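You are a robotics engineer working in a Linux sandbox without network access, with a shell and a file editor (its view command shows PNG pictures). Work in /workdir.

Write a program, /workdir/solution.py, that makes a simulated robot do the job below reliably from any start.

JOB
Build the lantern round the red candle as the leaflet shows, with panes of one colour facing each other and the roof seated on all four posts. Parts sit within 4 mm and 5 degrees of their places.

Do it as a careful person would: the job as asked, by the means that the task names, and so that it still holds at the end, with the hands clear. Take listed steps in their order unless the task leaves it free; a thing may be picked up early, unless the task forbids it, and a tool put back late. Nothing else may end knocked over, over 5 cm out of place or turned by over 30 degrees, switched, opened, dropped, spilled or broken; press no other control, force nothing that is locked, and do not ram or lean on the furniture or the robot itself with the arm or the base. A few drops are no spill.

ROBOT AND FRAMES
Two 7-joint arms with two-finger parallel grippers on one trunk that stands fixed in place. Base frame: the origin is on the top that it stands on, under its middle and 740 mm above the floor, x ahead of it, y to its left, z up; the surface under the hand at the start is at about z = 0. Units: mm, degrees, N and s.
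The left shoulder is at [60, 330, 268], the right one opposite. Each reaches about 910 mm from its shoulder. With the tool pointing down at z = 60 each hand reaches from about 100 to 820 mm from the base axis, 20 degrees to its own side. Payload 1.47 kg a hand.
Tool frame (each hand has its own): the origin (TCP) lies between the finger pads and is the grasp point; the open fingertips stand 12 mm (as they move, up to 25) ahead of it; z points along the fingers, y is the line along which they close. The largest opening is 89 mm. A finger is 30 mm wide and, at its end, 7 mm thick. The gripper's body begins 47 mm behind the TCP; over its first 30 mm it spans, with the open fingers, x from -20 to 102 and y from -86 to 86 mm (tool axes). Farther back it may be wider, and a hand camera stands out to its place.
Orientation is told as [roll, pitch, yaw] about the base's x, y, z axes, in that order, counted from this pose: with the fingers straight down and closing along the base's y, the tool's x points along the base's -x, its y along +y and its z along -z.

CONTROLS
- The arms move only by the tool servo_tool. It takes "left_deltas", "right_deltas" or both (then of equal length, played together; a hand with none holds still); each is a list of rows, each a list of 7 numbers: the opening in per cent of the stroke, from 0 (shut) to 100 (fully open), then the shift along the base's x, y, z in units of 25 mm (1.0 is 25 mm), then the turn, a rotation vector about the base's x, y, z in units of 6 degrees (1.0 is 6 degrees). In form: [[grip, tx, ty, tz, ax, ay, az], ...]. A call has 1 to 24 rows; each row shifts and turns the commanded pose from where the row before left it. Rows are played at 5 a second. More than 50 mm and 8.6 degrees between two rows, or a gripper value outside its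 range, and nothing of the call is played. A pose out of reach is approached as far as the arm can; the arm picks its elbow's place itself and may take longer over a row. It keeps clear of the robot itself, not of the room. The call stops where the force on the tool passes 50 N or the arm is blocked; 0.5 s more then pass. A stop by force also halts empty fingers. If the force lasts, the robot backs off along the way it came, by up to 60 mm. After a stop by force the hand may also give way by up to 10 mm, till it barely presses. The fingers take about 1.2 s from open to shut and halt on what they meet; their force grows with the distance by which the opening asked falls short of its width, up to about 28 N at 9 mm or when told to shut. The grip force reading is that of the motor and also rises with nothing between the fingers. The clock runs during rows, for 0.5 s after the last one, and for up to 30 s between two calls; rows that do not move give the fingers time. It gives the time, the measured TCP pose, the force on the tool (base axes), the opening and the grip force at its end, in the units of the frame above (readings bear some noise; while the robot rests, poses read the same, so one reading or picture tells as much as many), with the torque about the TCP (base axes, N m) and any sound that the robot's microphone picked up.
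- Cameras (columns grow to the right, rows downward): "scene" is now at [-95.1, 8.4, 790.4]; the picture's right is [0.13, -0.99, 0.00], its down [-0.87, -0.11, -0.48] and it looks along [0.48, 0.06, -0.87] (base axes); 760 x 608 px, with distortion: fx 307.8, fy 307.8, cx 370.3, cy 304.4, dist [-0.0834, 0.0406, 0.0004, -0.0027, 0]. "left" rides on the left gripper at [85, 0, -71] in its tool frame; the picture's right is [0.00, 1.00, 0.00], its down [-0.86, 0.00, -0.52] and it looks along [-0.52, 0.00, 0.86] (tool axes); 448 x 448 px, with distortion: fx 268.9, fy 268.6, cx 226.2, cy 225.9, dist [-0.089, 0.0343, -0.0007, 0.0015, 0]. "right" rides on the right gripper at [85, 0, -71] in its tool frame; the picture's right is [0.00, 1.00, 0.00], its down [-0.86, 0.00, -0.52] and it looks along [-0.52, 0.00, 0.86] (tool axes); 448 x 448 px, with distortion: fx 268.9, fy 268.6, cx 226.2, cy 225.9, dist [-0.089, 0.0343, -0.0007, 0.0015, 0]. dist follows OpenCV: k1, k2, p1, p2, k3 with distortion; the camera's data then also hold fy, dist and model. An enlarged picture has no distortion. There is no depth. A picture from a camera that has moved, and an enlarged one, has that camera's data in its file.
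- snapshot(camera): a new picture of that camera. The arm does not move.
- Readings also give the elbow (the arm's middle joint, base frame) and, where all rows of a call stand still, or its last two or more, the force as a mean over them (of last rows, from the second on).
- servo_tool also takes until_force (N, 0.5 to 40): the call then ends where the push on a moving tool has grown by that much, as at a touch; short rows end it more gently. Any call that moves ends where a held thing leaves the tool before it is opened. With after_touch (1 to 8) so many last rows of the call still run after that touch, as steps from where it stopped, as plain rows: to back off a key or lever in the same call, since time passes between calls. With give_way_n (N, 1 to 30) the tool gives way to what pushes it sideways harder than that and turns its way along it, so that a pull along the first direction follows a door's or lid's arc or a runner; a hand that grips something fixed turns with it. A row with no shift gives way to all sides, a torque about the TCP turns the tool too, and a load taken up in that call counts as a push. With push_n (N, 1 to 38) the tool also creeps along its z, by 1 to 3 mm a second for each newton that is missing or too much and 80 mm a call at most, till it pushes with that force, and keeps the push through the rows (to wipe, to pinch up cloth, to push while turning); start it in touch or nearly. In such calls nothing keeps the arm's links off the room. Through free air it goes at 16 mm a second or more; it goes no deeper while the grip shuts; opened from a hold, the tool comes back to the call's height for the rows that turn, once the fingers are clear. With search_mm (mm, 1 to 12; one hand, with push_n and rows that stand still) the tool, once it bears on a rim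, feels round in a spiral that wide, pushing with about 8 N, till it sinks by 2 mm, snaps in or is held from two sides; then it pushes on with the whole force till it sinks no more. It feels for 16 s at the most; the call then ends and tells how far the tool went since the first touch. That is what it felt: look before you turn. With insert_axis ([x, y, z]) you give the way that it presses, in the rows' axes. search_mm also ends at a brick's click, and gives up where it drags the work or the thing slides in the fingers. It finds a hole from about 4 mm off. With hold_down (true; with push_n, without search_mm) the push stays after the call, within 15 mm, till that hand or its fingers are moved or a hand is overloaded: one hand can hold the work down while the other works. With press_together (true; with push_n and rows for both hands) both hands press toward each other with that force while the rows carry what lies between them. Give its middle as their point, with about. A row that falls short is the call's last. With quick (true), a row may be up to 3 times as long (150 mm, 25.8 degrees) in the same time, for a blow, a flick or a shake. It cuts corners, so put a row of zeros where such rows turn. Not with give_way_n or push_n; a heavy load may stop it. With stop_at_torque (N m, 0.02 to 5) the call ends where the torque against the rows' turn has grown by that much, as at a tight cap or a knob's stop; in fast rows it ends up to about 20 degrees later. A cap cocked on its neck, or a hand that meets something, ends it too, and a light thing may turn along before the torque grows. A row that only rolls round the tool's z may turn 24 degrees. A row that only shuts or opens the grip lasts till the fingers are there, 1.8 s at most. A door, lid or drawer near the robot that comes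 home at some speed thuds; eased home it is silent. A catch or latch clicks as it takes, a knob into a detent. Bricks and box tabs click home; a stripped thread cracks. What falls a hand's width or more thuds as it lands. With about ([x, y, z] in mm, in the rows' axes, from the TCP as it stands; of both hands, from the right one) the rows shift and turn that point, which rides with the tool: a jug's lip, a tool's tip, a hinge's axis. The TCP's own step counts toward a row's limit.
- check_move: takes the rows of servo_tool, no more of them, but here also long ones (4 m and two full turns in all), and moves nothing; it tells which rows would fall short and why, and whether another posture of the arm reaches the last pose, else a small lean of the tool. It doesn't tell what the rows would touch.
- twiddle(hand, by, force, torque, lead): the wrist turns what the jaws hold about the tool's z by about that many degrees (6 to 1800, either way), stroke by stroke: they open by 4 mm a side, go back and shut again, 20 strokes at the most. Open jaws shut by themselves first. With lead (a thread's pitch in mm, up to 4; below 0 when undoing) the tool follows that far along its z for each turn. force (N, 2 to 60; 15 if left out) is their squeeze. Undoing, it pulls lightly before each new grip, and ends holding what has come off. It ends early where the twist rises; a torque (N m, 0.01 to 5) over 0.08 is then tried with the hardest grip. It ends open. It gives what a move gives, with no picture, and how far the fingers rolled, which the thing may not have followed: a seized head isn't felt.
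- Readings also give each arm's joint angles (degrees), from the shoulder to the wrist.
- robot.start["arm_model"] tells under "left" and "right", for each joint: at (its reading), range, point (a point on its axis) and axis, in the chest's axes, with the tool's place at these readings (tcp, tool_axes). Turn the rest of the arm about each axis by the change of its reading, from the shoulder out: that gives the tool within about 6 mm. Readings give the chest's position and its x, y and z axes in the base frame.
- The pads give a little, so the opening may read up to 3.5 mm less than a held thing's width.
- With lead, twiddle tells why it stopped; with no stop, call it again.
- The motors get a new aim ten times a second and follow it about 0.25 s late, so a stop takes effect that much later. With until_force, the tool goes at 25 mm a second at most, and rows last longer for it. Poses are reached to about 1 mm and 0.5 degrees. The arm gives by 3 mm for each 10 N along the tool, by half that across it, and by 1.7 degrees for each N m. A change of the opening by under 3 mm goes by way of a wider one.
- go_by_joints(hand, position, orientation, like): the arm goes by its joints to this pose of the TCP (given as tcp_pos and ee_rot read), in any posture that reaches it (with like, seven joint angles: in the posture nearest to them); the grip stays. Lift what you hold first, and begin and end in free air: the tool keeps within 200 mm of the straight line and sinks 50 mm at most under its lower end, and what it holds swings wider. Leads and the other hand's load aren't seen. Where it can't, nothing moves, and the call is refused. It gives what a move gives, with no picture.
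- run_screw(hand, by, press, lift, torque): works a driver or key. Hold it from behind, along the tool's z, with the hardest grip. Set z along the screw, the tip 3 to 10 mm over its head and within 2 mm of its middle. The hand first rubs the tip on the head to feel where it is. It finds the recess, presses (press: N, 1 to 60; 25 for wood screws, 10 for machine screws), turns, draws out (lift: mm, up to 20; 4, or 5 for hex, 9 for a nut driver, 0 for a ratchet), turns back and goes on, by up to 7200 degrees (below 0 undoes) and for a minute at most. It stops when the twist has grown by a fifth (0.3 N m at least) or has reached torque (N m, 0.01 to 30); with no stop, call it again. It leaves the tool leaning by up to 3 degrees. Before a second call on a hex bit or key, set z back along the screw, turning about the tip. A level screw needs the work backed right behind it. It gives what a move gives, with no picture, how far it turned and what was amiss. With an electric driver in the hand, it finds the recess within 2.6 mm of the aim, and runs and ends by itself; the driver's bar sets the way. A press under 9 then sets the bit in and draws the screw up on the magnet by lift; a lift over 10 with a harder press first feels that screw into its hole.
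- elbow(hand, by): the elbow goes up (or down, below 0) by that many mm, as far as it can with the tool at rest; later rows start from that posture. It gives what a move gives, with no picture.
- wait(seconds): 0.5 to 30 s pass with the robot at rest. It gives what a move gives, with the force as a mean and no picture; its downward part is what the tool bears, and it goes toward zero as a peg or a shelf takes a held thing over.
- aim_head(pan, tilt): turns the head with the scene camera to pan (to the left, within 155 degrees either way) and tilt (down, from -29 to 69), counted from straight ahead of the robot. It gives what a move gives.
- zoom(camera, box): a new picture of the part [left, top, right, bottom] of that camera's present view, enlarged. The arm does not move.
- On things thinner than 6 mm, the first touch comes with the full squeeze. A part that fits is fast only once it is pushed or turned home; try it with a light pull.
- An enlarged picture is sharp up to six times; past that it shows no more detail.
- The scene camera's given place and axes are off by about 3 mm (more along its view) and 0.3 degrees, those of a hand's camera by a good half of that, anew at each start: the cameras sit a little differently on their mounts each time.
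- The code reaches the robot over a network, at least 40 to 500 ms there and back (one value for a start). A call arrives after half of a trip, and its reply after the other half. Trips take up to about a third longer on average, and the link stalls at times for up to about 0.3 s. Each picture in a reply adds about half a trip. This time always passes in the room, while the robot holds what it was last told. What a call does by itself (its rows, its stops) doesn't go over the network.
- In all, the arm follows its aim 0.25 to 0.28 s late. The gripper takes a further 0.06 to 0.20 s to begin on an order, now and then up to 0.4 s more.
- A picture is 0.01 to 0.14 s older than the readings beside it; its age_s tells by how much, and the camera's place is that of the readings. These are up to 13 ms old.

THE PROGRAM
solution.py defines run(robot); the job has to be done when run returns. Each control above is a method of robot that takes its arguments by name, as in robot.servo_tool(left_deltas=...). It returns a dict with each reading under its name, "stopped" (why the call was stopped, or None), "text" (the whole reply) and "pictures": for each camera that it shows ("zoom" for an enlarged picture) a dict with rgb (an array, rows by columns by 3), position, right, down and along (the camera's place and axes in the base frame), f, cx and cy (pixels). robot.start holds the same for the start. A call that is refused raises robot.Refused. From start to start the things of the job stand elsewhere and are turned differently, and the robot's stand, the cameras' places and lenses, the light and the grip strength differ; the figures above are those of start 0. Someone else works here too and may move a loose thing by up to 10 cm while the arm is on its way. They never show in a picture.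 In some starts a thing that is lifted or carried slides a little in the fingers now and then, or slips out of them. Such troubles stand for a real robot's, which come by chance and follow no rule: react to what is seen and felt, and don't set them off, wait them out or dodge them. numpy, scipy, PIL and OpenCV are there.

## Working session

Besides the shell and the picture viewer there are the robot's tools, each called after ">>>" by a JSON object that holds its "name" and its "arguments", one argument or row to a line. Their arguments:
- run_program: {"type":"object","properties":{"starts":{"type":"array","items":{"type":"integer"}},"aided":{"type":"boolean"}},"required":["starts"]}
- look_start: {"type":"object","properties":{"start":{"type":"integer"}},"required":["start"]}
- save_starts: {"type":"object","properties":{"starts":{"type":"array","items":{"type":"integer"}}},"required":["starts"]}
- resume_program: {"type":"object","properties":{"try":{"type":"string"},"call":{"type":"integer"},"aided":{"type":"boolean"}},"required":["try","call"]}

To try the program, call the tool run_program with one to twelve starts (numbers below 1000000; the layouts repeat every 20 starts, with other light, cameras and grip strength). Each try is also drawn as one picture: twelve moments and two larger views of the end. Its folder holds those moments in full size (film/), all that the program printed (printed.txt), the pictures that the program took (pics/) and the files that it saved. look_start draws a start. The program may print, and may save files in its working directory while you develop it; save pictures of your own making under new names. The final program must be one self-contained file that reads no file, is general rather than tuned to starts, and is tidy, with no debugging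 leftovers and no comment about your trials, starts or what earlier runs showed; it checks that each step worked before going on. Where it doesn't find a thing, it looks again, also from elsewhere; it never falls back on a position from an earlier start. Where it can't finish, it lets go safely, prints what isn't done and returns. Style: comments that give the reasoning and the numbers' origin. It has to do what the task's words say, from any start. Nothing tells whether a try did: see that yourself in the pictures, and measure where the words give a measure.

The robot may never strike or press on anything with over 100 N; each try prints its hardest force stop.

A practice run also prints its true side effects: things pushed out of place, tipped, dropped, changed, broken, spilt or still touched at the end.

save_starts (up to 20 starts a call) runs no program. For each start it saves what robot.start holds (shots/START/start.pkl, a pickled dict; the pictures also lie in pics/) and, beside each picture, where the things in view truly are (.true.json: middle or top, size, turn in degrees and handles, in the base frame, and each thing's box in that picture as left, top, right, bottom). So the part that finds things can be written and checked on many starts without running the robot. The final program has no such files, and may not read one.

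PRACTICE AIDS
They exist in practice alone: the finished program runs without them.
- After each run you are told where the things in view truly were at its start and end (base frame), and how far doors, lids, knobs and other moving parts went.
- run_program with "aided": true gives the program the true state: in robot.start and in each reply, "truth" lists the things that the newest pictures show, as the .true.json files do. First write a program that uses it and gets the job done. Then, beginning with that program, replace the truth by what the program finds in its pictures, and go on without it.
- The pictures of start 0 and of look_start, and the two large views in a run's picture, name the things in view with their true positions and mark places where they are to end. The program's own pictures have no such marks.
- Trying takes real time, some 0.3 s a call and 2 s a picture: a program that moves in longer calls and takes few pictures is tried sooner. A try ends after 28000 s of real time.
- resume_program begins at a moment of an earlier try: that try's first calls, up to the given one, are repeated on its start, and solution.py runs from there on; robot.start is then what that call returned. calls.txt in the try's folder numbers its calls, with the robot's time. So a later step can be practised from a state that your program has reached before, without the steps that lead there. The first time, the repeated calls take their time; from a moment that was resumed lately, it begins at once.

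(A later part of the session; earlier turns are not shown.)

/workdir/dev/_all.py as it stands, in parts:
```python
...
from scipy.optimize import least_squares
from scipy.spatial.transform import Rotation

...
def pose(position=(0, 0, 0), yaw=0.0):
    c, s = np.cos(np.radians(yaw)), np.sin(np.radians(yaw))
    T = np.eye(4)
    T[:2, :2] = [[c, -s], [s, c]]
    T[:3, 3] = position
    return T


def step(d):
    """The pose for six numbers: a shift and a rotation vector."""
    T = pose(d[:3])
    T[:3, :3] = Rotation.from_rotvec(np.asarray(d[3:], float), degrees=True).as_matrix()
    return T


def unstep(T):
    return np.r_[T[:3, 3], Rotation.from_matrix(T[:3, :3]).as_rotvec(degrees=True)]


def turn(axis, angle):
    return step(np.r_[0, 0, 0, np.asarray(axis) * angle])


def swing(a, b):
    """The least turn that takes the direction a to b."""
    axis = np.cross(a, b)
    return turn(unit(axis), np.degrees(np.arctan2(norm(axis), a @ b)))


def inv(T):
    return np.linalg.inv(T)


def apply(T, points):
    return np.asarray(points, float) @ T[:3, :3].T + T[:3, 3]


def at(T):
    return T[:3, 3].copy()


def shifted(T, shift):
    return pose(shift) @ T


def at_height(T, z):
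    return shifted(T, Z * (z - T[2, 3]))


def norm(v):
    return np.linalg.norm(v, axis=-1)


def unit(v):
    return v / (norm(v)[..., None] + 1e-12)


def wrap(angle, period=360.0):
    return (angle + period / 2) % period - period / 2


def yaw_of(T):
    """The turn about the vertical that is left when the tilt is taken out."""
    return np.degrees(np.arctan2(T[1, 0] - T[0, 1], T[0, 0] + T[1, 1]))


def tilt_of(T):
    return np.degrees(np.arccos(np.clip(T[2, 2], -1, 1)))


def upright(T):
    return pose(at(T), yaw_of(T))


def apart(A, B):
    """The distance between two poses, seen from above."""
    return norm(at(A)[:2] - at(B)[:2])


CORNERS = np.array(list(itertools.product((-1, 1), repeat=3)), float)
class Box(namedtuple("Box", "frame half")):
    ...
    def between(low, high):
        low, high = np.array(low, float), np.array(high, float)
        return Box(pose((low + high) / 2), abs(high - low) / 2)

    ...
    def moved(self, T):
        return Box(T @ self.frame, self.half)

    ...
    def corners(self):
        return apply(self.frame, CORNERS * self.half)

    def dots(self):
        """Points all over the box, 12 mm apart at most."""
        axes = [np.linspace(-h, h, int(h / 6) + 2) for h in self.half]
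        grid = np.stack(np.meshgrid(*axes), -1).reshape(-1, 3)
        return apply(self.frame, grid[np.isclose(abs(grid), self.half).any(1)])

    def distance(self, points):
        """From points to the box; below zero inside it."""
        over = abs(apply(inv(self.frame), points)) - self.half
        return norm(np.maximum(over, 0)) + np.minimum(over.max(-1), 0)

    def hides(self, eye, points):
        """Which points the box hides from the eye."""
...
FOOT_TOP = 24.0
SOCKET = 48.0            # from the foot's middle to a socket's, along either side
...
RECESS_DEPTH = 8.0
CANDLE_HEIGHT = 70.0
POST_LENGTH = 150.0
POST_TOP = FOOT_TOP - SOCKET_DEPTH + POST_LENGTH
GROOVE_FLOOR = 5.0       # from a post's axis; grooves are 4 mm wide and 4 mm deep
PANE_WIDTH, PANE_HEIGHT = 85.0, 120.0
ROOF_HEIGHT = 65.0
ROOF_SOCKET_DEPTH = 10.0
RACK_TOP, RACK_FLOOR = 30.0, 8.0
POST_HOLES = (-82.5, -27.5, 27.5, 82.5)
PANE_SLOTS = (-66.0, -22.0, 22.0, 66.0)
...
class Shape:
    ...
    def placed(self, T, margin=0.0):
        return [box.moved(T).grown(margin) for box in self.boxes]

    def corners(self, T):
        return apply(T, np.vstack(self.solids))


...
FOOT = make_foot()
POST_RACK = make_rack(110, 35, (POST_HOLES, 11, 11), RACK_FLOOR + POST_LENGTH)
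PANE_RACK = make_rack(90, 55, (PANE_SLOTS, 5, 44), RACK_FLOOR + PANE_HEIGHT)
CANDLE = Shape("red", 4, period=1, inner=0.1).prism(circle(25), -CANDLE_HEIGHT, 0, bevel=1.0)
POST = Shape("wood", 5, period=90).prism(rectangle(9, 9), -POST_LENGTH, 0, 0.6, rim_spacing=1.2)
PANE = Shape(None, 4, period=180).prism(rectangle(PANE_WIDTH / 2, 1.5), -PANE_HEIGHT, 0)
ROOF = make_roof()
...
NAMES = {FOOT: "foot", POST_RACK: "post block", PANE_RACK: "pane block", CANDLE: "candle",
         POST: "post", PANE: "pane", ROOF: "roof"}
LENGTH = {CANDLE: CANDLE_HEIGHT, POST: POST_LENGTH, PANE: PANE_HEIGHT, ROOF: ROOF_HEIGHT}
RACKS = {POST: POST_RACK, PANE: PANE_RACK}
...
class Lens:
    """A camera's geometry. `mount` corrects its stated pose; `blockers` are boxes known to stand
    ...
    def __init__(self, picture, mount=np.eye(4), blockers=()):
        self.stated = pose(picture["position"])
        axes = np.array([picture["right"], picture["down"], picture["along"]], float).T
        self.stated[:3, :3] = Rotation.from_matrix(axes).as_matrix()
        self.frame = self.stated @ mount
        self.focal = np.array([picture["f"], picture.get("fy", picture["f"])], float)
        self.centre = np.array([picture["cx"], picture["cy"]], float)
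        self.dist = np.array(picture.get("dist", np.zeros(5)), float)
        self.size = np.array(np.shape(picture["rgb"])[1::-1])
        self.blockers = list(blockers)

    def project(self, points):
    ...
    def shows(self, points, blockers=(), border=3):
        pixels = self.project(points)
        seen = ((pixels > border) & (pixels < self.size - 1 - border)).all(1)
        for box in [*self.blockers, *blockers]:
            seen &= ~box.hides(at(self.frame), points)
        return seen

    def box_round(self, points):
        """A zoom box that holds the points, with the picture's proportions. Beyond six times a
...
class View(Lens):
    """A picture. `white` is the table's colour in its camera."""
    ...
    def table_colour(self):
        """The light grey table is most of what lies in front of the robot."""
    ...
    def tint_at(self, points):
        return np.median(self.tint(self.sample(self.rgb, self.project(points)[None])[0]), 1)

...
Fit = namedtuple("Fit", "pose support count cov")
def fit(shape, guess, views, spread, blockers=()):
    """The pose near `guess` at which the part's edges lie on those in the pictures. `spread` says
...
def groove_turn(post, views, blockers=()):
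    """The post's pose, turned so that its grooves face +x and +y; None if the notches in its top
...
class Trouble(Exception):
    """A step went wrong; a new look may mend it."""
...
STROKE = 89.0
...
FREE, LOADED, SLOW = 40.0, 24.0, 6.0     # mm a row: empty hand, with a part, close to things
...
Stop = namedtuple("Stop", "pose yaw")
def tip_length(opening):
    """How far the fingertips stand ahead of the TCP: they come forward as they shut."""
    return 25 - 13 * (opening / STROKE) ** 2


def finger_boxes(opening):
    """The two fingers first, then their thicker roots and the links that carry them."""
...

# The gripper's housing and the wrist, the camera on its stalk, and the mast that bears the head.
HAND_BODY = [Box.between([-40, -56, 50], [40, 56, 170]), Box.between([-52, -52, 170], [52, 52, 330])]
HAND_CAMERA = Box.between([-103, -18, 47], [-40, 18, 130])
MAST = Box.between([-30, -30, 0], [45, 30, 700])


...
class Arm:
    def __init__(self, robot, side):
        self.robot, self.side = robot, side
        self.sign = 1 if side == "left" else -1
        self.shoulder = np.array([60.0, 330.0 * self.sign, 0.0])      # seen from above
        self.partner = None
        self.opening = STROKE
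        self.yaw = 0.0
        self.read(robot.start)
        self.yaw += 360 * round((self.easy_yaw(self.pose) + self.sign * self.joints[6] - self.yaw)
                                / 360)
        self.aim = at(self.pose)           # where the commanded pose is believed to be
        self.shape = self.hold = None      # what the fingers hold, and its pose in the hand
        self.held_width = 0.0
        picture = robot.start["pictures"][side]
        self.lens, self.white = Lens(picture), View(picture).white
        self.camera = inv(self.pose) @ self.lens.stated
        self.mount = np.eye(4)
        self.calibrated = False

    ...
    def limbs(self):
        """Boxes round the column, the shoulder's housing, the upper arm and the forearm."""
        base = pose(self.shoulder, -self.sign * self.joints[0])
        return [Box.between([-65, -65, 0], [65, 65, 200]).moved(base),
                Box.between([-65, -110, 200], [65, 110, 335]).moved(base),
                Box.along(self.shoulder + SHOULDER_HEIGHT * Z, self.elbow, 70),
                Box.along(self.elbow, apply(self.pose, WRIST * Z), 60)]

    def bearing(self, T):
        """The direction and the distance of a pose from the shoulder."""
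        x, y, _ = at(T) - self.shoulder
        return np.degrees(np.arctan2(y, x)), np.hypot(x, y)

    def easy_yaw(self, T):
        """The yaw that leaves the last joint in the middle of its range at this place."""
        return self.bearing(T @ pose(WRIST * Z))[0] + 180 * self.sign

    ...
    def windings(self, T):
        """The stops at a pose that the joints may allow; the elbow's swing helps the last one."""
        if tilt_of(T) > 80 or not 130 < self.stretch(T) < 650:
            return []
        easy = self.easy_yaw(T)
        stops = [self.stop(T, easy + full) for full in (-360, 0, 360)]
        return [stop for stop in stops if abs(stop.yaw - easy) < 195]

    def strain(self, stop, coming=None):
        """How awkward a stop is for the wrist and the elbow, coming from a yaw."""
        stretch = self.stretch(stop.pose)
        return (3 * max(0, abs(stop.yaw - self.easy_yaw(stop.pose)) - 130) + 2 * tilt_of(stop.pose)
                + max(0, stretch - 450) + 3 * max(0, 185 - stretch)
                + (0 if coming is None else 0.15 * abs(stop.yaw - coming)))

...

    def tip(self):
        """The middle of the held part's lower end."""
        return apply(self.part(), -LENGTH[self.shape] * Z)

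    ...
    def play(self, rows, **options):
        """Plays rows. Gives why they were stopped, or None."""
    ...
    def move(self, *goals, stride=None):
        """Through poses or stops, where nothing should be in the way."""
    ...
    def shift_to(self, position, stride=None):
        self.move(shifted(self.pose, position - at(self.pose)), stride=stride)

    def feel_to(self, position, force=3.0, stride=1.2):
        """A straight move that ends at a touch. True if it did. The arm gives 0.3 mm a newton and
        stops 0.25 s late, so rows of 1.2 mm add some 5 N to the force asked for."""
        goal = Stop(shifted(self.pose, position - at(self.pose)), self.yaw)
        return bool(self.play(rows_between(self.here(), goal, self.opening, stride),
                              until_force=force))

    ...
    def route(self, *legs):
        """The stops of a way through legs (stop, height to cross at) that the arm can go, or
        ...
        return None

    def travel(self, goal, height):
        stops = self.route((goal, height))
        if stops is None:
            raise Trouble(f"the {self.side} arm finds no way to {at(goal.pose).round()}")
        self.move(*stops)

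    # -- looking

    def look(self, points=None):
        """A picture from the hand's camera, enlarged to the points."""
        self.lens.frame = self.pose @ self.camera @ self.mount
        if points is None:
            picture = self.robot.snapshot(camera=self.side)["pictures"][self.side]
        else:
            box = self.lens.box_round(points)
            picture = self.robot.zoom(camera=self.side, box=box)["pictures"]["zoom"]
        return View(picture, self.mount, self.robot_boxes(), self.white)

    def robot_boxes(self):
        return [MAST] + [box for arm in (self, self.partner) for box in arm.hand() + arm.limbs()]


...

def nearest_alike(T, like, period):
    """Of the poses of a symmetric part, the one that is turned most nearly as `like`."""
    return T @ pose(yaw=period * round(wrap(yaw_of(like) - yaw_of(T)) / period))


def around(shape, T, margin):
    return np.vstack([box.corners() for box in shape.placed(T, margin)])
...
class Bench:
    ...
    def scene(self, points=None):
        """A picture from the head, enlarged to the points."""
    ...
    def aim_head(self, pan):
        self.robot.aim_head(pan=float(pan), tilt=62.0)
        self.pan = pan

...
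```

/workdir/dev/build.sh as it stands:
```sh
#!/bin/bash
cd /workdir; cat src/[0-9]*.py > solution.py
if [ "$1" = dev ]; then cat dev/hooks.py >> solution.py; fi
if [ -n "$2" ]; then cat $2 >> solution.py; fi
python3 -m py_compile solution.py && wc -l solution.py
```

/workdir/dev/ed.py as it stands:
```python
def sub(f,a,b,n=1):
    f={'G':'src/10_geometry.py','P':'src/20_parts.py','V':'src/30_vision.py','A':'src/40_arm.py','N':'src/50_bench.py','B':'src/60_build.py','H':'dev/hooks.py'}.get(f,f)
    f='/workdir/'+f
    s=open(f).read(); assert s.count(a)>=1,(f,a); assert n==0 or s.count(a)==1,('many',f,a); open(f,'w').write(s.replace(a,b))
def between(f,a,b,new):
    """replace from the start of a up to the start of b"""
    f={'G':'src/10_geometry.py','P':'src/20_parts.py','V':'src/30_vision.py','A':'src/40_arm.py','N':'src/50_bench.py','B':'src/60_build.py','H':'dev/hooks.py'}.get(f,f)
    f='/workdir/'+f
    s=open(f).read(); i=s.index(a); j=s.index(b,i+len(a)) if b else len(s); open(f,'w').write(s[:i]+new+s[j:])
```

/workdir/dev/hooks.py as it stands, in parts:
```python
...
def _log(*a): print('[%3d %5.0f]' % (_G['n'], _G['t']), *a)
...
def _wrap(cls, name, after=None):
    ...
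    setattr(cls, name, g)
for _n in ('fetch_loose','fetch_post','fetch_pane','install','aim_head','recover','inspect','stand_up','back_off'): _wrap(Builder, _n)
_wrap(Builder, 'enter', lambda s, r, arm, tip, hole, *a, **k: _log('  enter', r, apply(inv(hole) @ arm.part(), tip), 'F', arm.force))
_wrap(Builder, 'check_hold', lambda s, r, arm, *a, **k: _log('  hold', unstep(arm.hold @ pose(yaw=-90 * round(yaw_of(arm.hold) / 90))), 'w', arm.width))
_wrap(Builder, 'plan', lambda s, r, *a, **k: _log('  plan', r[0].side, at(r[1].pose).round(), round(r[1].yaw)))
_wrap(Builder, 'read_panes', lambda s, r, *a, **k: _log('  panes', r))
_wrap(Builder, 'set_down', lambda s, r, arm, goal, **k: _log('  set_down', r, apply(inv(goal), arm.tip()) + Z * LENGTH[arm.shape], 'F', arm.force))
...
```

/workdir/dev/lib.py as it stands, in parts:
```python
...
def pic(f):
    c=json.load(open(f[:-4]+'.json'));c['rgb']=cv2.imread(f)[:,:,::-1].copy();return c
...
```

View /tmp/m.png

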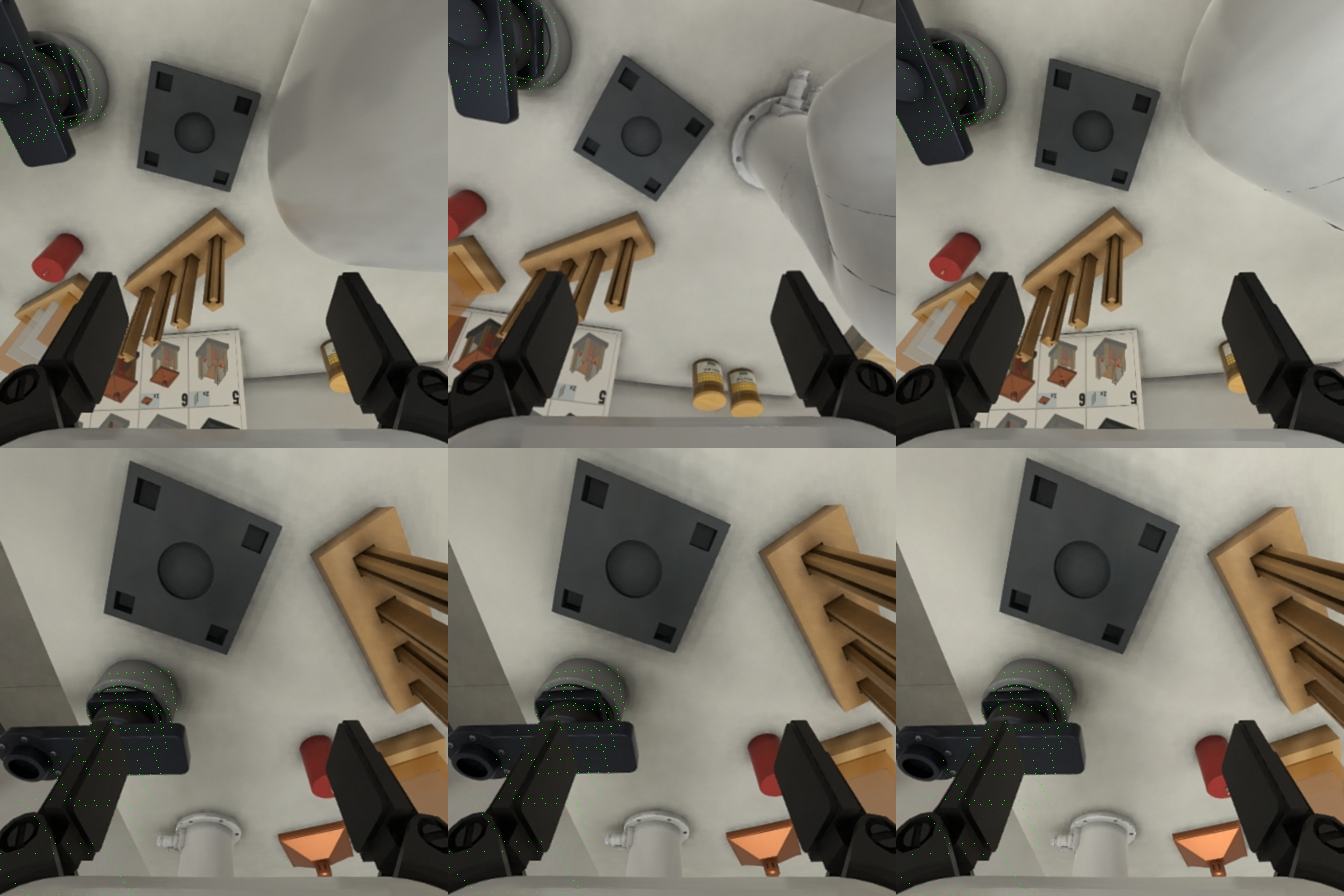

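```bash
cd /workdir/dev; cat > t_mast.py <<'E'
from lib import *
R='/workdir/runs/017_start17/pics/'
V=[Lens(pic(R+f)) for f in ('017_right.png','039_left.png','091_right.png')]
def tri(*obs):
    r=least_squares(lambda p:np.concatenate([V[i].project(p)-uv for i,uv in obs]),[0,0,100.]); return r.x.round(), r.fun.round()
print(tri((0,(72,160)),(1,(516-448,121)),(2,(187,278))))
print(tri((0,(26,165)),(1,(472-448,123)),(2,(188,322))))
B=[Box.between([-45,-45,0],[45,45,100]),Box.between([-120,-24,95],[62,24,135]),Box.between([-120,-24,0],[-70,24,700])]
ims=[]
fs=[R+'017_right.png',R+'091_right.png','/workdir/start0/pics/000_scene.png']+sorted(glob.glob('/workdir/runs/017_start19/pics/*scene.png'))[-3:-2]
for f in fs:
    p=pic(f); v=Lens(p); im=p['rgb'][:,:,::-1].copy()
    for b,c in zip(B,((0,255,0),(0,0,255),(255,255,0))):
        q=v.project(b.corners())
        for i in range(8):
            for j in range(i):
                if bin(i^j).count('1')==1: cv2.line(im,tuple(q[i].astype(int).tolist()),tuple(q[j].astype(int).tolist()),c,1)
    if im.shape[0]>448: im=im[160:,150:598]
    ims.append(im)
cv2.imwrite('/tmp/m.png',np.hstack(ims[:3]))
E
python3 t_mast.py; grep -h "chk" ../runs/017_start1[479]/log.txt | sed 's/.*chk//' | sed 's/[0-9]\+/N/g' | sort | uniq -c | sort -rn | head -12
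```

```text
(array([77., 22., 91.]), array([ 3., -1., -3.,  1., -1., -0.]))
(array([ 75.,  -9., 116.]), array([ 9.,  4., -6., -4., -2., -0.]))
    190  left : row N, N, N, N (row N: the arm would meet the robot's body; short by N.N mm and N.N degrees; another posture of the arm reaches the last pose
    177  left : row N, N, N, N (row N: the arm would meet the robot's body; short by N.N mm and N.N degrees; another posture of the arm reaches the last pos
    166  left : row N, N, N, N (row N: the arm would meet the robot's body; short by N.N mm and N.N degrees; another posture of the arm reaches the last po
    162  right : row N, N, N, N (row N: the arm would meet the robot's body; short by N.N mm and N.N degrees; another posture of the arm reaches the last pos
    121  right : row N, N, N (row N: the arm would meet the robot's body; short by N.N mm and N.N degrees; another posture of the arm reaches the last pose)
    103  left : row N, N, N (row N: the arm would meet the robot's body; short by N.N mm and N.N degrees; another posture of the arm reaches the last pose)
    102  right : row N, N, N, N, N (row N: the arm would meet the robot's body; short by N.N mm and N.N degrees; another posture of the arm reaches the last 
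     75  right : row N, N, N, N (row N: the arm would meet the robot's body; short by N.N mm and N.N degrees; another posture of the arm reaches the last po
     75  right : row N, N, N, N (row N: the arm would meet the robot's body; short by N.N mm and N.N degrees; another posture of the arm reaches the last p
     66  right : row N (row N: the arm would meet the other arm; short by N.N mm and N.N degrees; another posture of the arm reaches the last pose)
     65  right : row N, N, N, N, N, N (row N: the arm would meet the robot's body; short by N.N mm and N.N degrees; another posture of the arm reaches the la
     59  left : row N, N, N, N, N (row N: the arm would meet the robot's body; short by N.N mm and N.N degrees; another posture of the arm reaches the last
```

View /tmp/m.png

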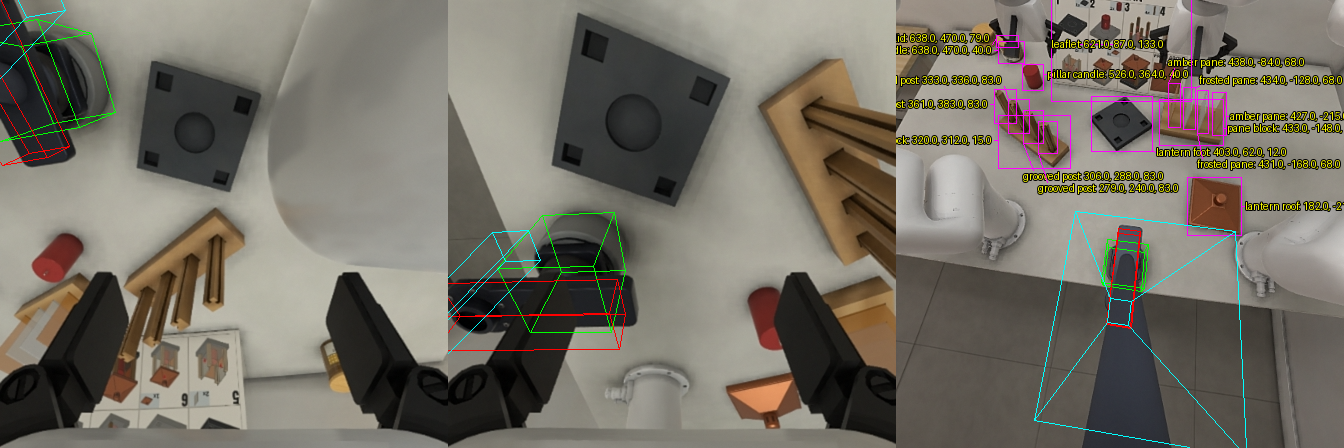

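```bash
cd /workdir; python3 - <<'E'
import glob,re,collections,numpy as np
D=collections.defaultdict(list)
for f in glob.glob('runs/017_*/log.txt'):
    for l in open(f):
        m=re.search(r'fit (\S+) (.+?) s(\d\.\d+) n(\d+) d \[(.*?)\]',l)
        if m and m[1] in('verify','measure_post','refresh','calibrate','sight_post','recognise'): D[m[1],m[2]].append((float(m[3]),int(m[4]),*map(float,m[5].split())))
np.set_printoptions(precision=2,suppress=True,linewidth=200)
for k,v in sorted(D.items()):
    v=np.array(v); print(k,len(v),'sup',np.percentile(v[:,0],[0,5,50]),'n',v[:,1].min(),'|d| 95%',np.percentile(abs(v[:,2:]),95,axis=0))
E
```

```text
('calibrate', 'foot') 322 sup [0.39 0.41 0.99] n 254.0 |d| 95% [2.28 2.27 2.97 0.24 0.21 0.09]
('measure_post', 'post') 82 sup [0.27 0.28 0.93] n 31.0 |d| 95% [1.23 0.79 0.18 0.51 0.61 1.38]
('recognise', 'candle') 13 sup [0.91 0.92 0.93] n 102.0 |d| 95% [4.27 3.58 3.68 0.38 0.44 3.84]
('recognise', 'foot') 21 sup [0.74 0.74 0.94] n 209.0 |d| 95% [2.72 2.06 4.55 0.23 0.4  0.98]
('recognise', 'pane block') 16 sup [0.17 0.43 0.99] n 192.0 |d| 95% [3.92 5.9  4.46 0.36 0.31 0.94]
('recognise', 'post block') 12 sup [0.83 0.85 0.93] n 172.0 |d| 95% [4.72 4.62 7.12 0.3  0.35 1.01]
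('recognise', 'roof') 12 sup [0.14 0.49 0.86] n 252.0 |d| 95% [5.96 3.79 4.49 0.33 0.3  4.26]
('refresh', 'candle') 26 sup [0.2  0.9  0.93] n 103.0 |d| 95% [5.47 3.25 0.   0.   0.   2.21]
('refresh', 'foot') 174 sup [0.36 0.43 0.93] n 84.0 |d| 95% [0.69 1.82 0.   0.   0.   0.12]
('refresh', 'pane block') 91 sup [0.46 0.7  0.81] n 164.0 |d| 95% [1.31 3.13 0.   0.   0.   0.22]
('refresh', 'post block') 32 sup [0.8  0.84 0.95] n 82.0 |d| 95% [3.42 2.97 0.   0.   0.   0.33]
('refresh', 'roof') 15 sup [0.67 0.69 0.77] n 216.0 |d| 95% [3.06 4.32 0.   0.   0.   0.28]
('sight_post', 'post') 96 sup [0.67 0.71 0.86] n 74.0 |d| 95% [0.66 1.03 0.56 0.39 0.34 1.57]
('verify', 'candle') 8 sup [0.93 0.93 0.99] n 80.0 |d| 95% [1.4  1.37 0.95 0.49 0.51 0.  ]
('verify', 'pane') 25 sup [0.65 0.81 1.  ] n 34.0 |d| 95% [0.   0.91 0.25 0.09 0.03 0.42]
('verify', 'post') 31 sup [0.86 0.9  0.94] n 114.0 |d| 95% [0.67 1.01 0.69 0.39 0.15 0.32]
('verify', 'roof') 5 sup [0.77 0.79 0.86] n 232.0 |d| 95% [0.66 0.88 1.98 0.2  0.27 0.31]
```

```bash
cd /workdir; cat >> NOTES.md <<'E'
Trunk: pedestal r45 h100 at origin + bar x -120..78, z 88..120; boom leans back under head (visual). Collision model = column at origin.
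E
cat > /tmp/e4.py <<'E'
import sys; sys.path.insert(0,'/workdir/dev')
from ed import *
sub('V','''        self.blockers = list(blockers)
''','''        self.blockers = [box for box in blockers if box.distance(at(self.frame)) > 0]
''')
sub('A','''# The gripper's housing and the wrist, the camera on its stalk, and the mast that bears the head.
''','''# The gripper's housing and the wrist, the camera on its stalk, the trunk's pedestal and bar, and
# the room that the arms keep free for the head's mast.
''')
sub('A','''MAST = Box.between([-30, -30, 0], [45, 30, 700])
''','''TRUNK = [Box.between([-45, -45, 0], [45, 45, 100]), Box.between([-120, -24, 88], [78, 24, 120])]
MAST = Box.between([-35, -35, 100], [35, 35, 500])
''')
sub('A','''        return View(picture, self.mount, self.robot_boxes(), self.white)
''','''        return View(picture, self.mount, [MAST, *self.robot_boxes()], self.white)
''')
sub('A','return [MAST] + [box for arm','return TRUNK + [box for arm')
sub('A','''    def feel_to(self, position''','''    def draw_back(self, distance, stride=10):
        self.shift_to(self.aim + distance * self.pose[:3, 2], stride)

    def feel_to(self, position''')
sub('A','''    def tip(self):
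''','''    def lowest(self):
        """The height of the lowest point of the held part, or else of the fingers."""
        points = self.shape.corners(self.part()) if self.shape else self.hand()[0].corners()
        return points[:, 2].min()

    def tip(self):
''')
sub('A','''        if tilt_of(T) > 80 or not''','''        if tilt_of(T) > 57 or not''')
between('A','    def travel(self','    # -- looking','')
sub('G','''def apart(A, B):''','''def nearest_alike(T, like, period):
    """Of the poses of a symmetric part, the one that is turned most nearly as `like`."""
    return T @ pose(yaw=period * round(yaw_of(inv(T) @ like) / period))


def apart(A, B):''')
sub('G','from scipy.spatial.transform','from scipy.spatial import KDTree\nfrom scipy.spatial.transform')
E
python3 /tmp/e4.py
cat > src/50_bench.py <<'E'
# ----------------------------------------------------------------------------------------------
# The bench: what stands where, and how to find out.
# ----------------------------------------------------------------------------------------------

CLEAR = 185.0            # fingertips and carried parts cross at this height, over the posts
FLAT = np.array([1, 1, 0, 0, 0, 1.0])      # the pose numbers that are free on a table

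# Where the parts stand in their blocks.
SLOTS = {POST: [pose([x, 0, RACK_FLOOR + POST_LENGTH]) for x in POST_HOLES],
         PANE: [pose([x, 0, RACK_FLOOR + PANE_HEIGHT], 90) for x in PANE_SLOTS]}

# Where they belong on the foot, in the leaflet's order. The grooves of each post face its
# neighbours; pane i stands between the posts i and i + 1.
PLACES = {(CANDLE, 0): pose([0, 0, FOOT_TOP - RECESS_DEPTH + CANDLE_HEIGHT]),
          **{(POST, i): pose(yaw=90 * i) @ pose([-SOCKET, -SOCKET, POST_TOP]) for i in range(4)},
          **{(PANE, i): pose(yaw=90 * i) @ pose([0, -SOCKET, FOOT_TOP + PANE_HEIGHT])
             for i in range(4)},
          (ROOF, 0): pose([0, 0, POST_TOP - ROOF_SOCKET_DEPTH + ROOF_HEIGHT])}

# A way that an arm might go: legs are (stop, height to cross at); the note tells what it is for.
Way = namedtuple("Way", "cost arm legs note")


class Moved(Trouble):
    """Someone may have moved a thing."""

    def __init__(self, shape):
        super().__init__(f"the {NAMES[shape]} isn't where it was")
        self.shape = shape


def around(shape, T, margin):
    return np.vstack([box.corners() for box in shape.placed(T, margin)])


def standing(shape, T=np.eye(4)):
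    return at_height(upright(T), LENGTH.get(shape, 0))


def stands(shape, T):
    return tilt_of(T) < 4 and abs(T[2, 3] - LENGTH[shape]) < 4


class Bench:
    def __init__(self, robot):
        self.robot = robot
        self.arms = left, right = Arm(robot, "left"), Arm(robot, "right")
        left.partner, right.partner = right, left
        self.busy = {left, right}          # the arms that aren't parked
        self.overview = None               # the head's last whole picture
        self.where = {}                    # the foot, the blocks and loose parts, as last seen
        self.stale = set()                 # those of them that may have gone from there
        self.far = 0.0                     # the kit lies short of this x, the leaflet beyond it
        self.stock = {POST: [0, 1, 2, 3], PANE: [0, 1, 2, 3]}      # slots believed to be filled
        self.placed = {}                   # key of PLACES -> the part's pose on the foot

    @property
    def foot(self):
        return self.where[FOOT]

    def place(self, key):
        return self.foot @ PLACES[key]

    def in_rack(self, shape, slot):
        return self.where[RACKS[shape]] @ SLOTS[shape][slot]

    def built(self, arm=None, but=None):
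        """Boxes for what is in the way of a look at the lantern: the parts on the foot and the
        one in the fingers. The dark foot shows through the panes, a post doesn't."""
        boxes = [box for key in self.placed if key != but and (but or key[0] is not PANE)
                 for box in key[0].placed(self.place(key), 0 if key[0] is PANE else 1)]
        if arm and arm.shape:
            boxes += arm.shape.placed(arm.part(), 0.2 if arm.shape is PANE else 1.5)
        return boxes

    def things(self, but=None):
        """All that is known to be there, as (shape, pose), but for the part at a pose."""
        things = list(self.where.items())
        things += [(shape, self.in_rack(shape, slot)) for shape, slots in self.stock.items()
                   if RACKS[shape] in self.where for slot in slots]
        things += [(key[0], self.place(key)) for key in self.placed]
        return [(shape, T) for shape, T in things if but is None or norm(at(T) - at(but)) > 12]

    # -- room for the hands

    def obstacles(self, but=None):
        """Points all over the things, and over those parts of the robot that stay put."""
        boxes = [box for shape, T in self.things(but) for box in shape.placed(T)]
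        boxes += [Box.along(arm.shoulder, arm.shoulder + 330 * Z, 42) for arm in self.arms]
        return np.vstack([box.dots() for box in [*boxes, *TRUNK, MAST]])

    def crowding(self, hand, opening, obstacles):
        """How badly a hand stands to what is around it; infinite if it would touch."""
        boxes = [*finger_boxes(opening), *HAND_BODY, HAND_CAMERA]
        corners = apply(hand, np.vstack([box.corners() for box in boxes]))
        near = obstacles[((obstacles > corners.min(0) - 20) & (obstacles < corners.max(0) + 20)).all(1)]
        room = min(box.moved(hand).distance(near).min(initial=20) for box in boxes)
        x, y, z = corners.T
        # Fingertips may be sent a little into the table: they stop at its touch.
        if room < 1 or z[:16].min() < -4 or z[16:].min() < 3:
            return np.inf
        # The leaflet leans back behind the kit, and a wall may stand 600 mm to the right.
        beyond = max(0, (x - 0.7 * z).max() - self.far - 10, -575 - y.min())
        return 20 * max(0, 18 - room) + 3 * beyond

    def stops_at(self, arm, hand, opening, obstacles):
        """(cost, stop) for each way in which the arm may stand with its hand at a pose."""
        stops = arm.windings(hand)
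        crowding = self.crowding(hand, opening, obstacles) if stops else np.inf
        return [(crowding + arm.strain(stop), stop) for stop in stops if crowding < np.inf]

    def free_spots(self, shape):
        """The few best places to stand a part on bare table: roomy, and between the arms."""
        grid = np.mgrid[150:self.far:30, -300:301:30].reshape(2, -1).T
        room = np.minimum(KDTree(self.obstacles()[:, :2]).query(grid)[0], self.far - grid[:, 0])
        room -= norm(shape.corners(np.eye(4))[:, :2]).max()
        costs = np.where(room > 8, 4 * np.maximum(0, 70 - room) + norm(grid - [300, 0]) / 2, np.inf)
        spots = []
        while len(spots) < 4 and costs.min() < np.inf:
            best = grid[costs.argmin()]
            spots.append((costs.min(), standing(shape, pose([*best, 0]))))
            costs[norm(grid - best) < 80] = np.inf
        return spots

    # -- the arms' turns

    def cruise(self, arm):
        """The height at which the TCP crosses the table."""
        hang = norm(arm.tip() - at(arm.pose)) if arm.shape else 25
        return hang + CLEAR + (50 if (ROOF, 0) in self.placed else 0)

    def park(self, arm):
        """Out at its own side, clear of the other arm and of the head's view."""
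        home = pose([330, 450 * arm.sign, 390])
        easy = arm.easy_yaw(home)
        yaws = [np.clip(arm.yaw, easy - reach, easy + reach) for reach in (120, 60, 0)]
        stops = next(filter(None, (arm.route((Stop(home @ pose(yaw=yaw), yaw), 330))
                                   for yaw in yaws)), None)
        if stops is None:
            raise Trouble(f"the {arm.side} arm finds no way aside")
        arm.move(*stops)
        self.busy.discard(arm)

    def use(self, arm):
        if arm.partner in self.busy:
            self.park(arm.partner)

    def go(self, arm, stops):
        self.busy.add(arm)
        arm.move(*stops)

    def choose(self, ways, together=False):
        """The cheapest of the ways that its arm can go, and the stops along it; else None twice.
        Where a stop fails, those like it are likely to fail too, and get dearer."""
        def marks(stop):
            return np.r_[at(stop.pose) / 50, stop.yaw / 40, stop.pose[:2, 2] / 0.2]

        costs = np.array([way.cost for way in ways] + [np.inf])
        for _ in range(20):
            if costs.min() == np.inf:
                break
            way = ways[costs.argmin()]
            if not together:
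                self.use(way.arm)
            stops = way.arm.route(*way.legs)
            if stops:
                return way, stops
            leg = -1 if len(way.legs) == 1 or way.arm.route(way.legs[0]) else 0
            unlike = np.array([norm(marks(other.legs[leg][0]) - marks(way.legs[leg][0]))
                               if other.arm is way.arm else np.inf for other in ways])
            costs[:-1] += np.where(unlike < 0.1, np.inf, 200 * np.exp(-unlike ** 2))
        return None, None

    def watch(self, T, height, ahead, yaws=range(0, 360, 30), arms=None):
        """Takes a hand `ahead` mm past a place, so that its camera is nearly over it. Gives the
        arm. `yaws` are the hand's turns to choose from."""
        ways = []
        for arm, yaw in itertools.product(arms or self.arms, yaws):
            hand = pose(at(T) * [1, 1, 0], yaw) @ pose([ahead, 0, height])
            eye = at(hand @ arm.camera)
            # The trunk or an arm's own column may stand between the camera and the place.
            hidden = any(box.hides(eye, at(T)[None]).any()
                         for box in [MAST, *TRUNK, arm.limbs()[0], arm.partner.limbs()[0]])
            ways += [Way(arm.strain(stop, arm.yaw) + abs(arm.bearing(T)[1] - 380) / 4
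                         + 25 * (arm not in self.busy) + 100 * (not arm.calibrated) + 500 * hidden,
                         arm, [(stop, self.cruise(arm))], None) for stop in arm.windings(hand)]
        way, stops = self.choose(ways)
        if way is None:
            raise Trouble(f"no hand can get over {at(T).round()}")
        self.go(way.arm, stops)
        return way.arm

    # -- finding things

    def scene(self, points=None):
        """A picture from the head, enlarged to the points."""
        blockers = self.arms[0].robot_boxes()
        if points is None:
            picture = self.robot.snapshot(camera="scene")["pictures"]["scene"]
            self.overview = View(picture, blockers=blockers)
            return self.overview
        picture = self.robot.zoom(camera="scene", box=self.overview.box_round(points))
        return View(picture["pictures"]["zoom"], blockers=blockers, white=self.overview.white)

    def lookouts(self):
        """Ways to take a picture of the table: from the head, turned this way and that, then
        from the hands, place by place."""
        for arm in self.arms:
            self.use(arm)
        yield self.scene
        # The head sits behind its axis, so a pan shifts the viewpoint as well.
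        for pan in (35.0, -35.0, 0.0):
            self.robot.aim_head(pan=pan, tilt=62.0)
            yield self.scene
        for arm in self.arms:
            for x, y in ((300, 480), (380, 260), (300, 60), (150, 170), (480, 450), (480, 60)):
                try:
                    self.watch(pose([x, y * arm.sign, 0]), 400, -20, arms=[arm])
                except Trouble:
                    continue
                yield arm.look

    def recognise(self, shape, view, look):
        """Notes where the thing is, if it stands on the table in this view."""
        last = self.where.get(shape)
        for rough in spot(view, shape, standing(shape), least=0.25)[:3]:
            blockers = [box.moved(rough @ inv(last)) for box in self.built()] \
                if shape is FOOT and self.placed else []
            found = fit(shape, rough, [look(around(shape, rough, 15))], (3, 3, 3, 0.3, 0.3, 3),
                        blockers)
            # One block passes for the other with a support of up to 0.6.
            if found.support > (0.68 if shape in RACKS.values() else 0.6) and found.count > 70:
                T = standing(shape, found.pose)
                self.where[shape] = T if last is None else nearest_alike(T, last, shape.period)
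                self.stale.discard(shape)
                if shape not in LENGTH:
                    self.far = max(self.far, shape.corners(T)[:, 0].max())
                return True
        return False

    def locate(self, shape):
        """Where a thing stands on the table; it is looked for if that isn't known."""
        if shape in self.stale or shape not in self.where:
            if not any(self.recognise(shape, look(), look) for look in self.lookouts()):
                raise Trouble(f"the {NAMES[shape]} is nowhere to be seen")
        return self.where[shape]

    def refresh(self, arm, shape, spread=3.0, views=()):
        """A close look at a thing on the table from where the hand is, unless it is hidden."""
        guess = self.where[shape]
        views = [arm.look(around(shape, guess, 3 * spread)), *views]
        found = fit(shape, guess, views, FLAT * spread, self.built(arm) if shape is FOOT else [])
        if found.count > 40:
            if found.support < 0.42:
                raise Moved(shape)
            self.where[shape] = found.pose
        return self.where[shape]

    def calibrate(self, arm):
        """Sights the foot from several sides and two heights, to learn how the camera sits. An arm
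        that can't get round the foot goes without, and only fetches."""
        self.use(arm)
        easy = arm.easy_yaw(self.foot)
        sightings, misses = [], 0
        for yaw, offset in ((-85, (10, 40, 300)), (-85, (-20, -35, 210)), (0, (40, 35, 210)),
                            (0, (-40, -40, 300)), (85, (60, -30, 300)), (85, (0, 35, 210)),
                            (130, (40, 0, 260)), (45, (70, 0, 240)), (-45, (70, 0, 280)),
                            (-130, (40, 0, 230))):
            yaw = easy + yaw * arm.sign
            goal = Stop(pose(at(self.foot), yaw) @ pose(offset), yaw)
            stops = arm.route((goal, self.cruise(arm))) if len(sightings) < 6 else None
            if stops is None:
                continue
            self.go(arm, stops)
            if not sightings:
                arm.white = arm.look().table_colour()
            view = arm.look(around(FOOT, self.foot, 18))
            first = fit(FOOT, self.foot, [view], (6, 6, 2, 0.3, 0.3, 3), self.built())
            found = fit(FOOT, first.pose, [view], (2, 2, 2, 1, 1, 1), self.built())
            if found.count > 180 and found.support > 0.7:
                self.where[FOOT] = standing(FOOT, found.pose)
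                sightings.append((view, found))
            elif found.count > 180 and (misses := misses + 1) > 2:
                raise Moved(FOOT)
        if len(sightings) >= 3:
            mount, foot, misfit = calibrate(sightings, self.foot)
            if misfit > 8:
                raise Moved(FOOT)
            arm.mount, arm.calibrated, self.where[FOOT] = mount, True, foot

    # -- posts and panes

    def sight_post(self, arm, guess, spread, blockers=()):
        """The pose of a post whose top faces the hand, grooves and all, or None."""
        view = arm.look(apply(guess, CORNERS * (12 + 2 * spread)))
        found = fit(POST, guess, [view], (spread, spread, 0.5, 0.5, 0.5, 2), blockers)
        return groove_turn(found.pose, [view], blockers) if found.support > 0.5 else None

    def measure_post(self, arm, corner):
        """Where the top of a post in the lantern is: it can lean in its socket."""
        key = POST, corner % 4
        view = arm.look(apply(self.place(key), CORNERS * 16))
        found = max((fit(POST, self.place(key), [view], (s, s, 0.3, 0.4 * s, 0.4 * s, 1.5),
                         self.built(arm, key)) for s in (1, 2.5)), key=lambda f: round(f.support * 6))
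        if found.support < 0.45:
            raise Trouble("a post isn't standing in its socket")
        self.placed[key] = inv(self.foot) @ found.pose
        return found.pose

    def read_panes(self, arm):
        """The colour of each pane in the block, by slot. From over the block's middle no pane
        covers another."""
        poses = [self.in_rack(PANE, slot) for slot in range(4)]
        view = arm.look(np.vstack([around(PANE, T, 8) for T in poses]))
        block = PANE_RACK.placed(self.where[PANE_RACK], -0.3)
        colours = {}
        for slot, T in enumerate(poses):
            # A pane leans by 2 degrees either way; halfway up, its face shows whichever it is.
            support = max(fit(PANE, T @ pose(-109 * Z) @ turn(X, lean) @ pose(109 * Z), [view],
                              (1, 0.5, 0.3, 0.3, 0.3, 0.5), block).support for lean in (-2, 2))
            _, tint, _ = view.tint_at(apply(T, np.linspace([-32, 0, -53], [32, 0, -53], 17)))
            _, _, light = view.tint_at(apply(T, np.linspace([-32, 0, -98], [32, 0, -98], 17)))
            # An empty slot is under 0.25 times as bright as the table, a filled one over 0.37.
            # Amber has a saturation over 0.28, frosted under 0.11.
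            if support > 0.4 and light > 0.3:
                colours[slot] = "amber" if tint > 0.18 else "frosted"
        return colours

    # -- parts that have fallen

    def find_stray(self, shape, near):
        return False


E
cat > src/60_build.py <<'E'
# ----------------------------------------------------------------------------------------------
# The job.
# ----------------------------------------------------------------------------------------------

# A way to take a part: the hand's pose in the part's frame, the opening before, and the width
# between the pads.
Grip = namedtuple("Grip", "hand opening width")


def top_grips(depth, opening, width, turns, leans, rise=0.0):
    """With the TCP `depth` below the top. A leaning hand turns about the middle of its pads."""
    return [Grip(pose((rise * abs(lean) - depth - 14) * Z, yaw) @ turn(Y, lean) @ pose(14 * Z),
                 opening, width)
            for yaw in range(0, 360, turns) for lean in {*leans, *(-n for n in leans)}]


def side_grips(yaws, downs, out, opening, width):
    """Square to the part's length, with its top left free and the camera at the other end."""
    return [Grip(pose(-down * Z, yaw) @ turn(Y, -90) @ pose(out * Z), opening, width)
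            for yaw in yaws for down in downs]


# Each grip is as deep as the things around it allow. A post or a pane that lies is taken from the
# side and handed to the other hand; a flat pane by its edges, with the fingertips on the table.
TOP_GRIPS = {CANDLE: top_grips(8, 74, 50, 30, (0, 15, 30, 50)),
             POST: top_grips(16, 38, 18, 90, (0, 15, 30)),
             PANE: top_grips(6, 22, 3, 180, (0, 15, 30)),
             ROOF: top_grips(-0.5, 52, 28, 30, (0, 12, 22), rise=0.26)}
SIDE_GRIPS = {POST: side_grips((0, 90, 180, 270), (95, 115, 135), 18, 34, 18),
              PANE: side_grips((90, 270), (78, 100), 8, STROKE, PANE_WIDTH)
              + side_grips((0, 180), (85, 105), 38, 18, 3)}

# How a part is put in: the height of the rim that it has to pass, an offset at which it is sure to
# land on that rim, and its play to either side.
Entry = namedtuple("Entry", "rim aside play")
ENTRIES = {CANDLE: Entry(FOOT_TOP, 9 * X, (0.9, 0.9)), POST: Entry(FOOT_TOP, 12 * X, (0.7, 0.7)),
           PANE: Entry(POST_TOP, -5 * Y, (1.4, 0.6)), ROOF: Entry(POST_TOP, 7 * X, (1.2, 1.2))}


def squared(shape, hold):
    """A part's pose in the hand once the pads have closed: they centre it between them and lay
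    their faces on it, but leave it as it was along them."""
    across = unit(hold[1, :3] * [1, 1, 0])
    T = swing(hold[:3, :3] @ (across.round() if shape in RACKS else across), Y) @ hold
    return shifted(T, -Y * T[1, 3])


def meeting(giver):
    """The pose of a hand that offers a part: leaning by 45 degrees, as the other will."""
    return pose([310, 40 * giver.sign, 380], -90 * giver.sign) @ turn(Y, -45)


class Search:
    """Where a hole may be, given the touches that missed it. Offsets are along the hole's sides;
    `play` is the room to either side."""

    def __init__(self, play, doubt):
        self.play = np.array(play, float)
        self.grid = np.moveaxis(np.mgrid[-4:4.01:0.1, -4:4.01:0.1], 0, -1)
        # Sightings are good to half a millimetre as a rule, now and then to one or two.
        self.belief = sum(share / s ** 2 * np.exp(-0.5 * (norm(self.grid) / s / doubt) ** 2)
                          for share, s in ((0.7, 0.45), (0.3, 1.2)))

    def goes_in(self, offset, blur):
        return (0.5 + 0.5 * np.tanh((self.play - abs(self.grid - offset)) / blur)).prod(-1)

    def missed(self, offset):
        self.belief *= 1 - 0.9 * self.goes_in(offset, 0.2)

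    def best(self):
        kernel = self.goes_in(np.zeros(2), 0.45)
        chance = cv2.filter2D(self.belief, -1, kernel, borderType=cv2.BORDER_CONSTANT)
        return self.grid.reshape(-1, 2)[chance.argmax()]


class Builder(Bench):
    def __init__(self, robot):
        super().__init__(robot)
        self.surveyed = False
        self.colours = {}                  # key of a placed pane -> its colour
        self.lost = {}                     # a part that has got away -> near where it did

    # -- what comes next

    def next_part(self):
        return next((key[0] for key in PLACES if key not in self.placed), None)

    def next_colour(self):
        return "amber" if list(self.colours.values()).count("amber") < 2 else "frosted"

    def targets(self, shape):
        """The places that the next part may go to, as (key, pose), in all the turns that fit."""
        keys = [key for key in PLACES if key[0] is shape and key not in self.placed]
        if shape is PANE:
            keys = [(PANE, (side + 2) % 4) for (_, side), colour in self.colours.items()
                    if colour == self.next_colour()] or keys
        period = {CANDLE: 30, POST: 360}.get(shape, shape.period)
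        return [(key, self.place(key) @ pose(yaw=yaw))
                for key in keys for yaw in range(0, 360, period)]

    # -- taking

    def plan(self, shape, source):
        """How to take a part: such that it can go straight into the lantern; else such that it can
        be handed over; else such that it can be stood somewhere handier."""
        obstacles = self.obstacles(but=source)
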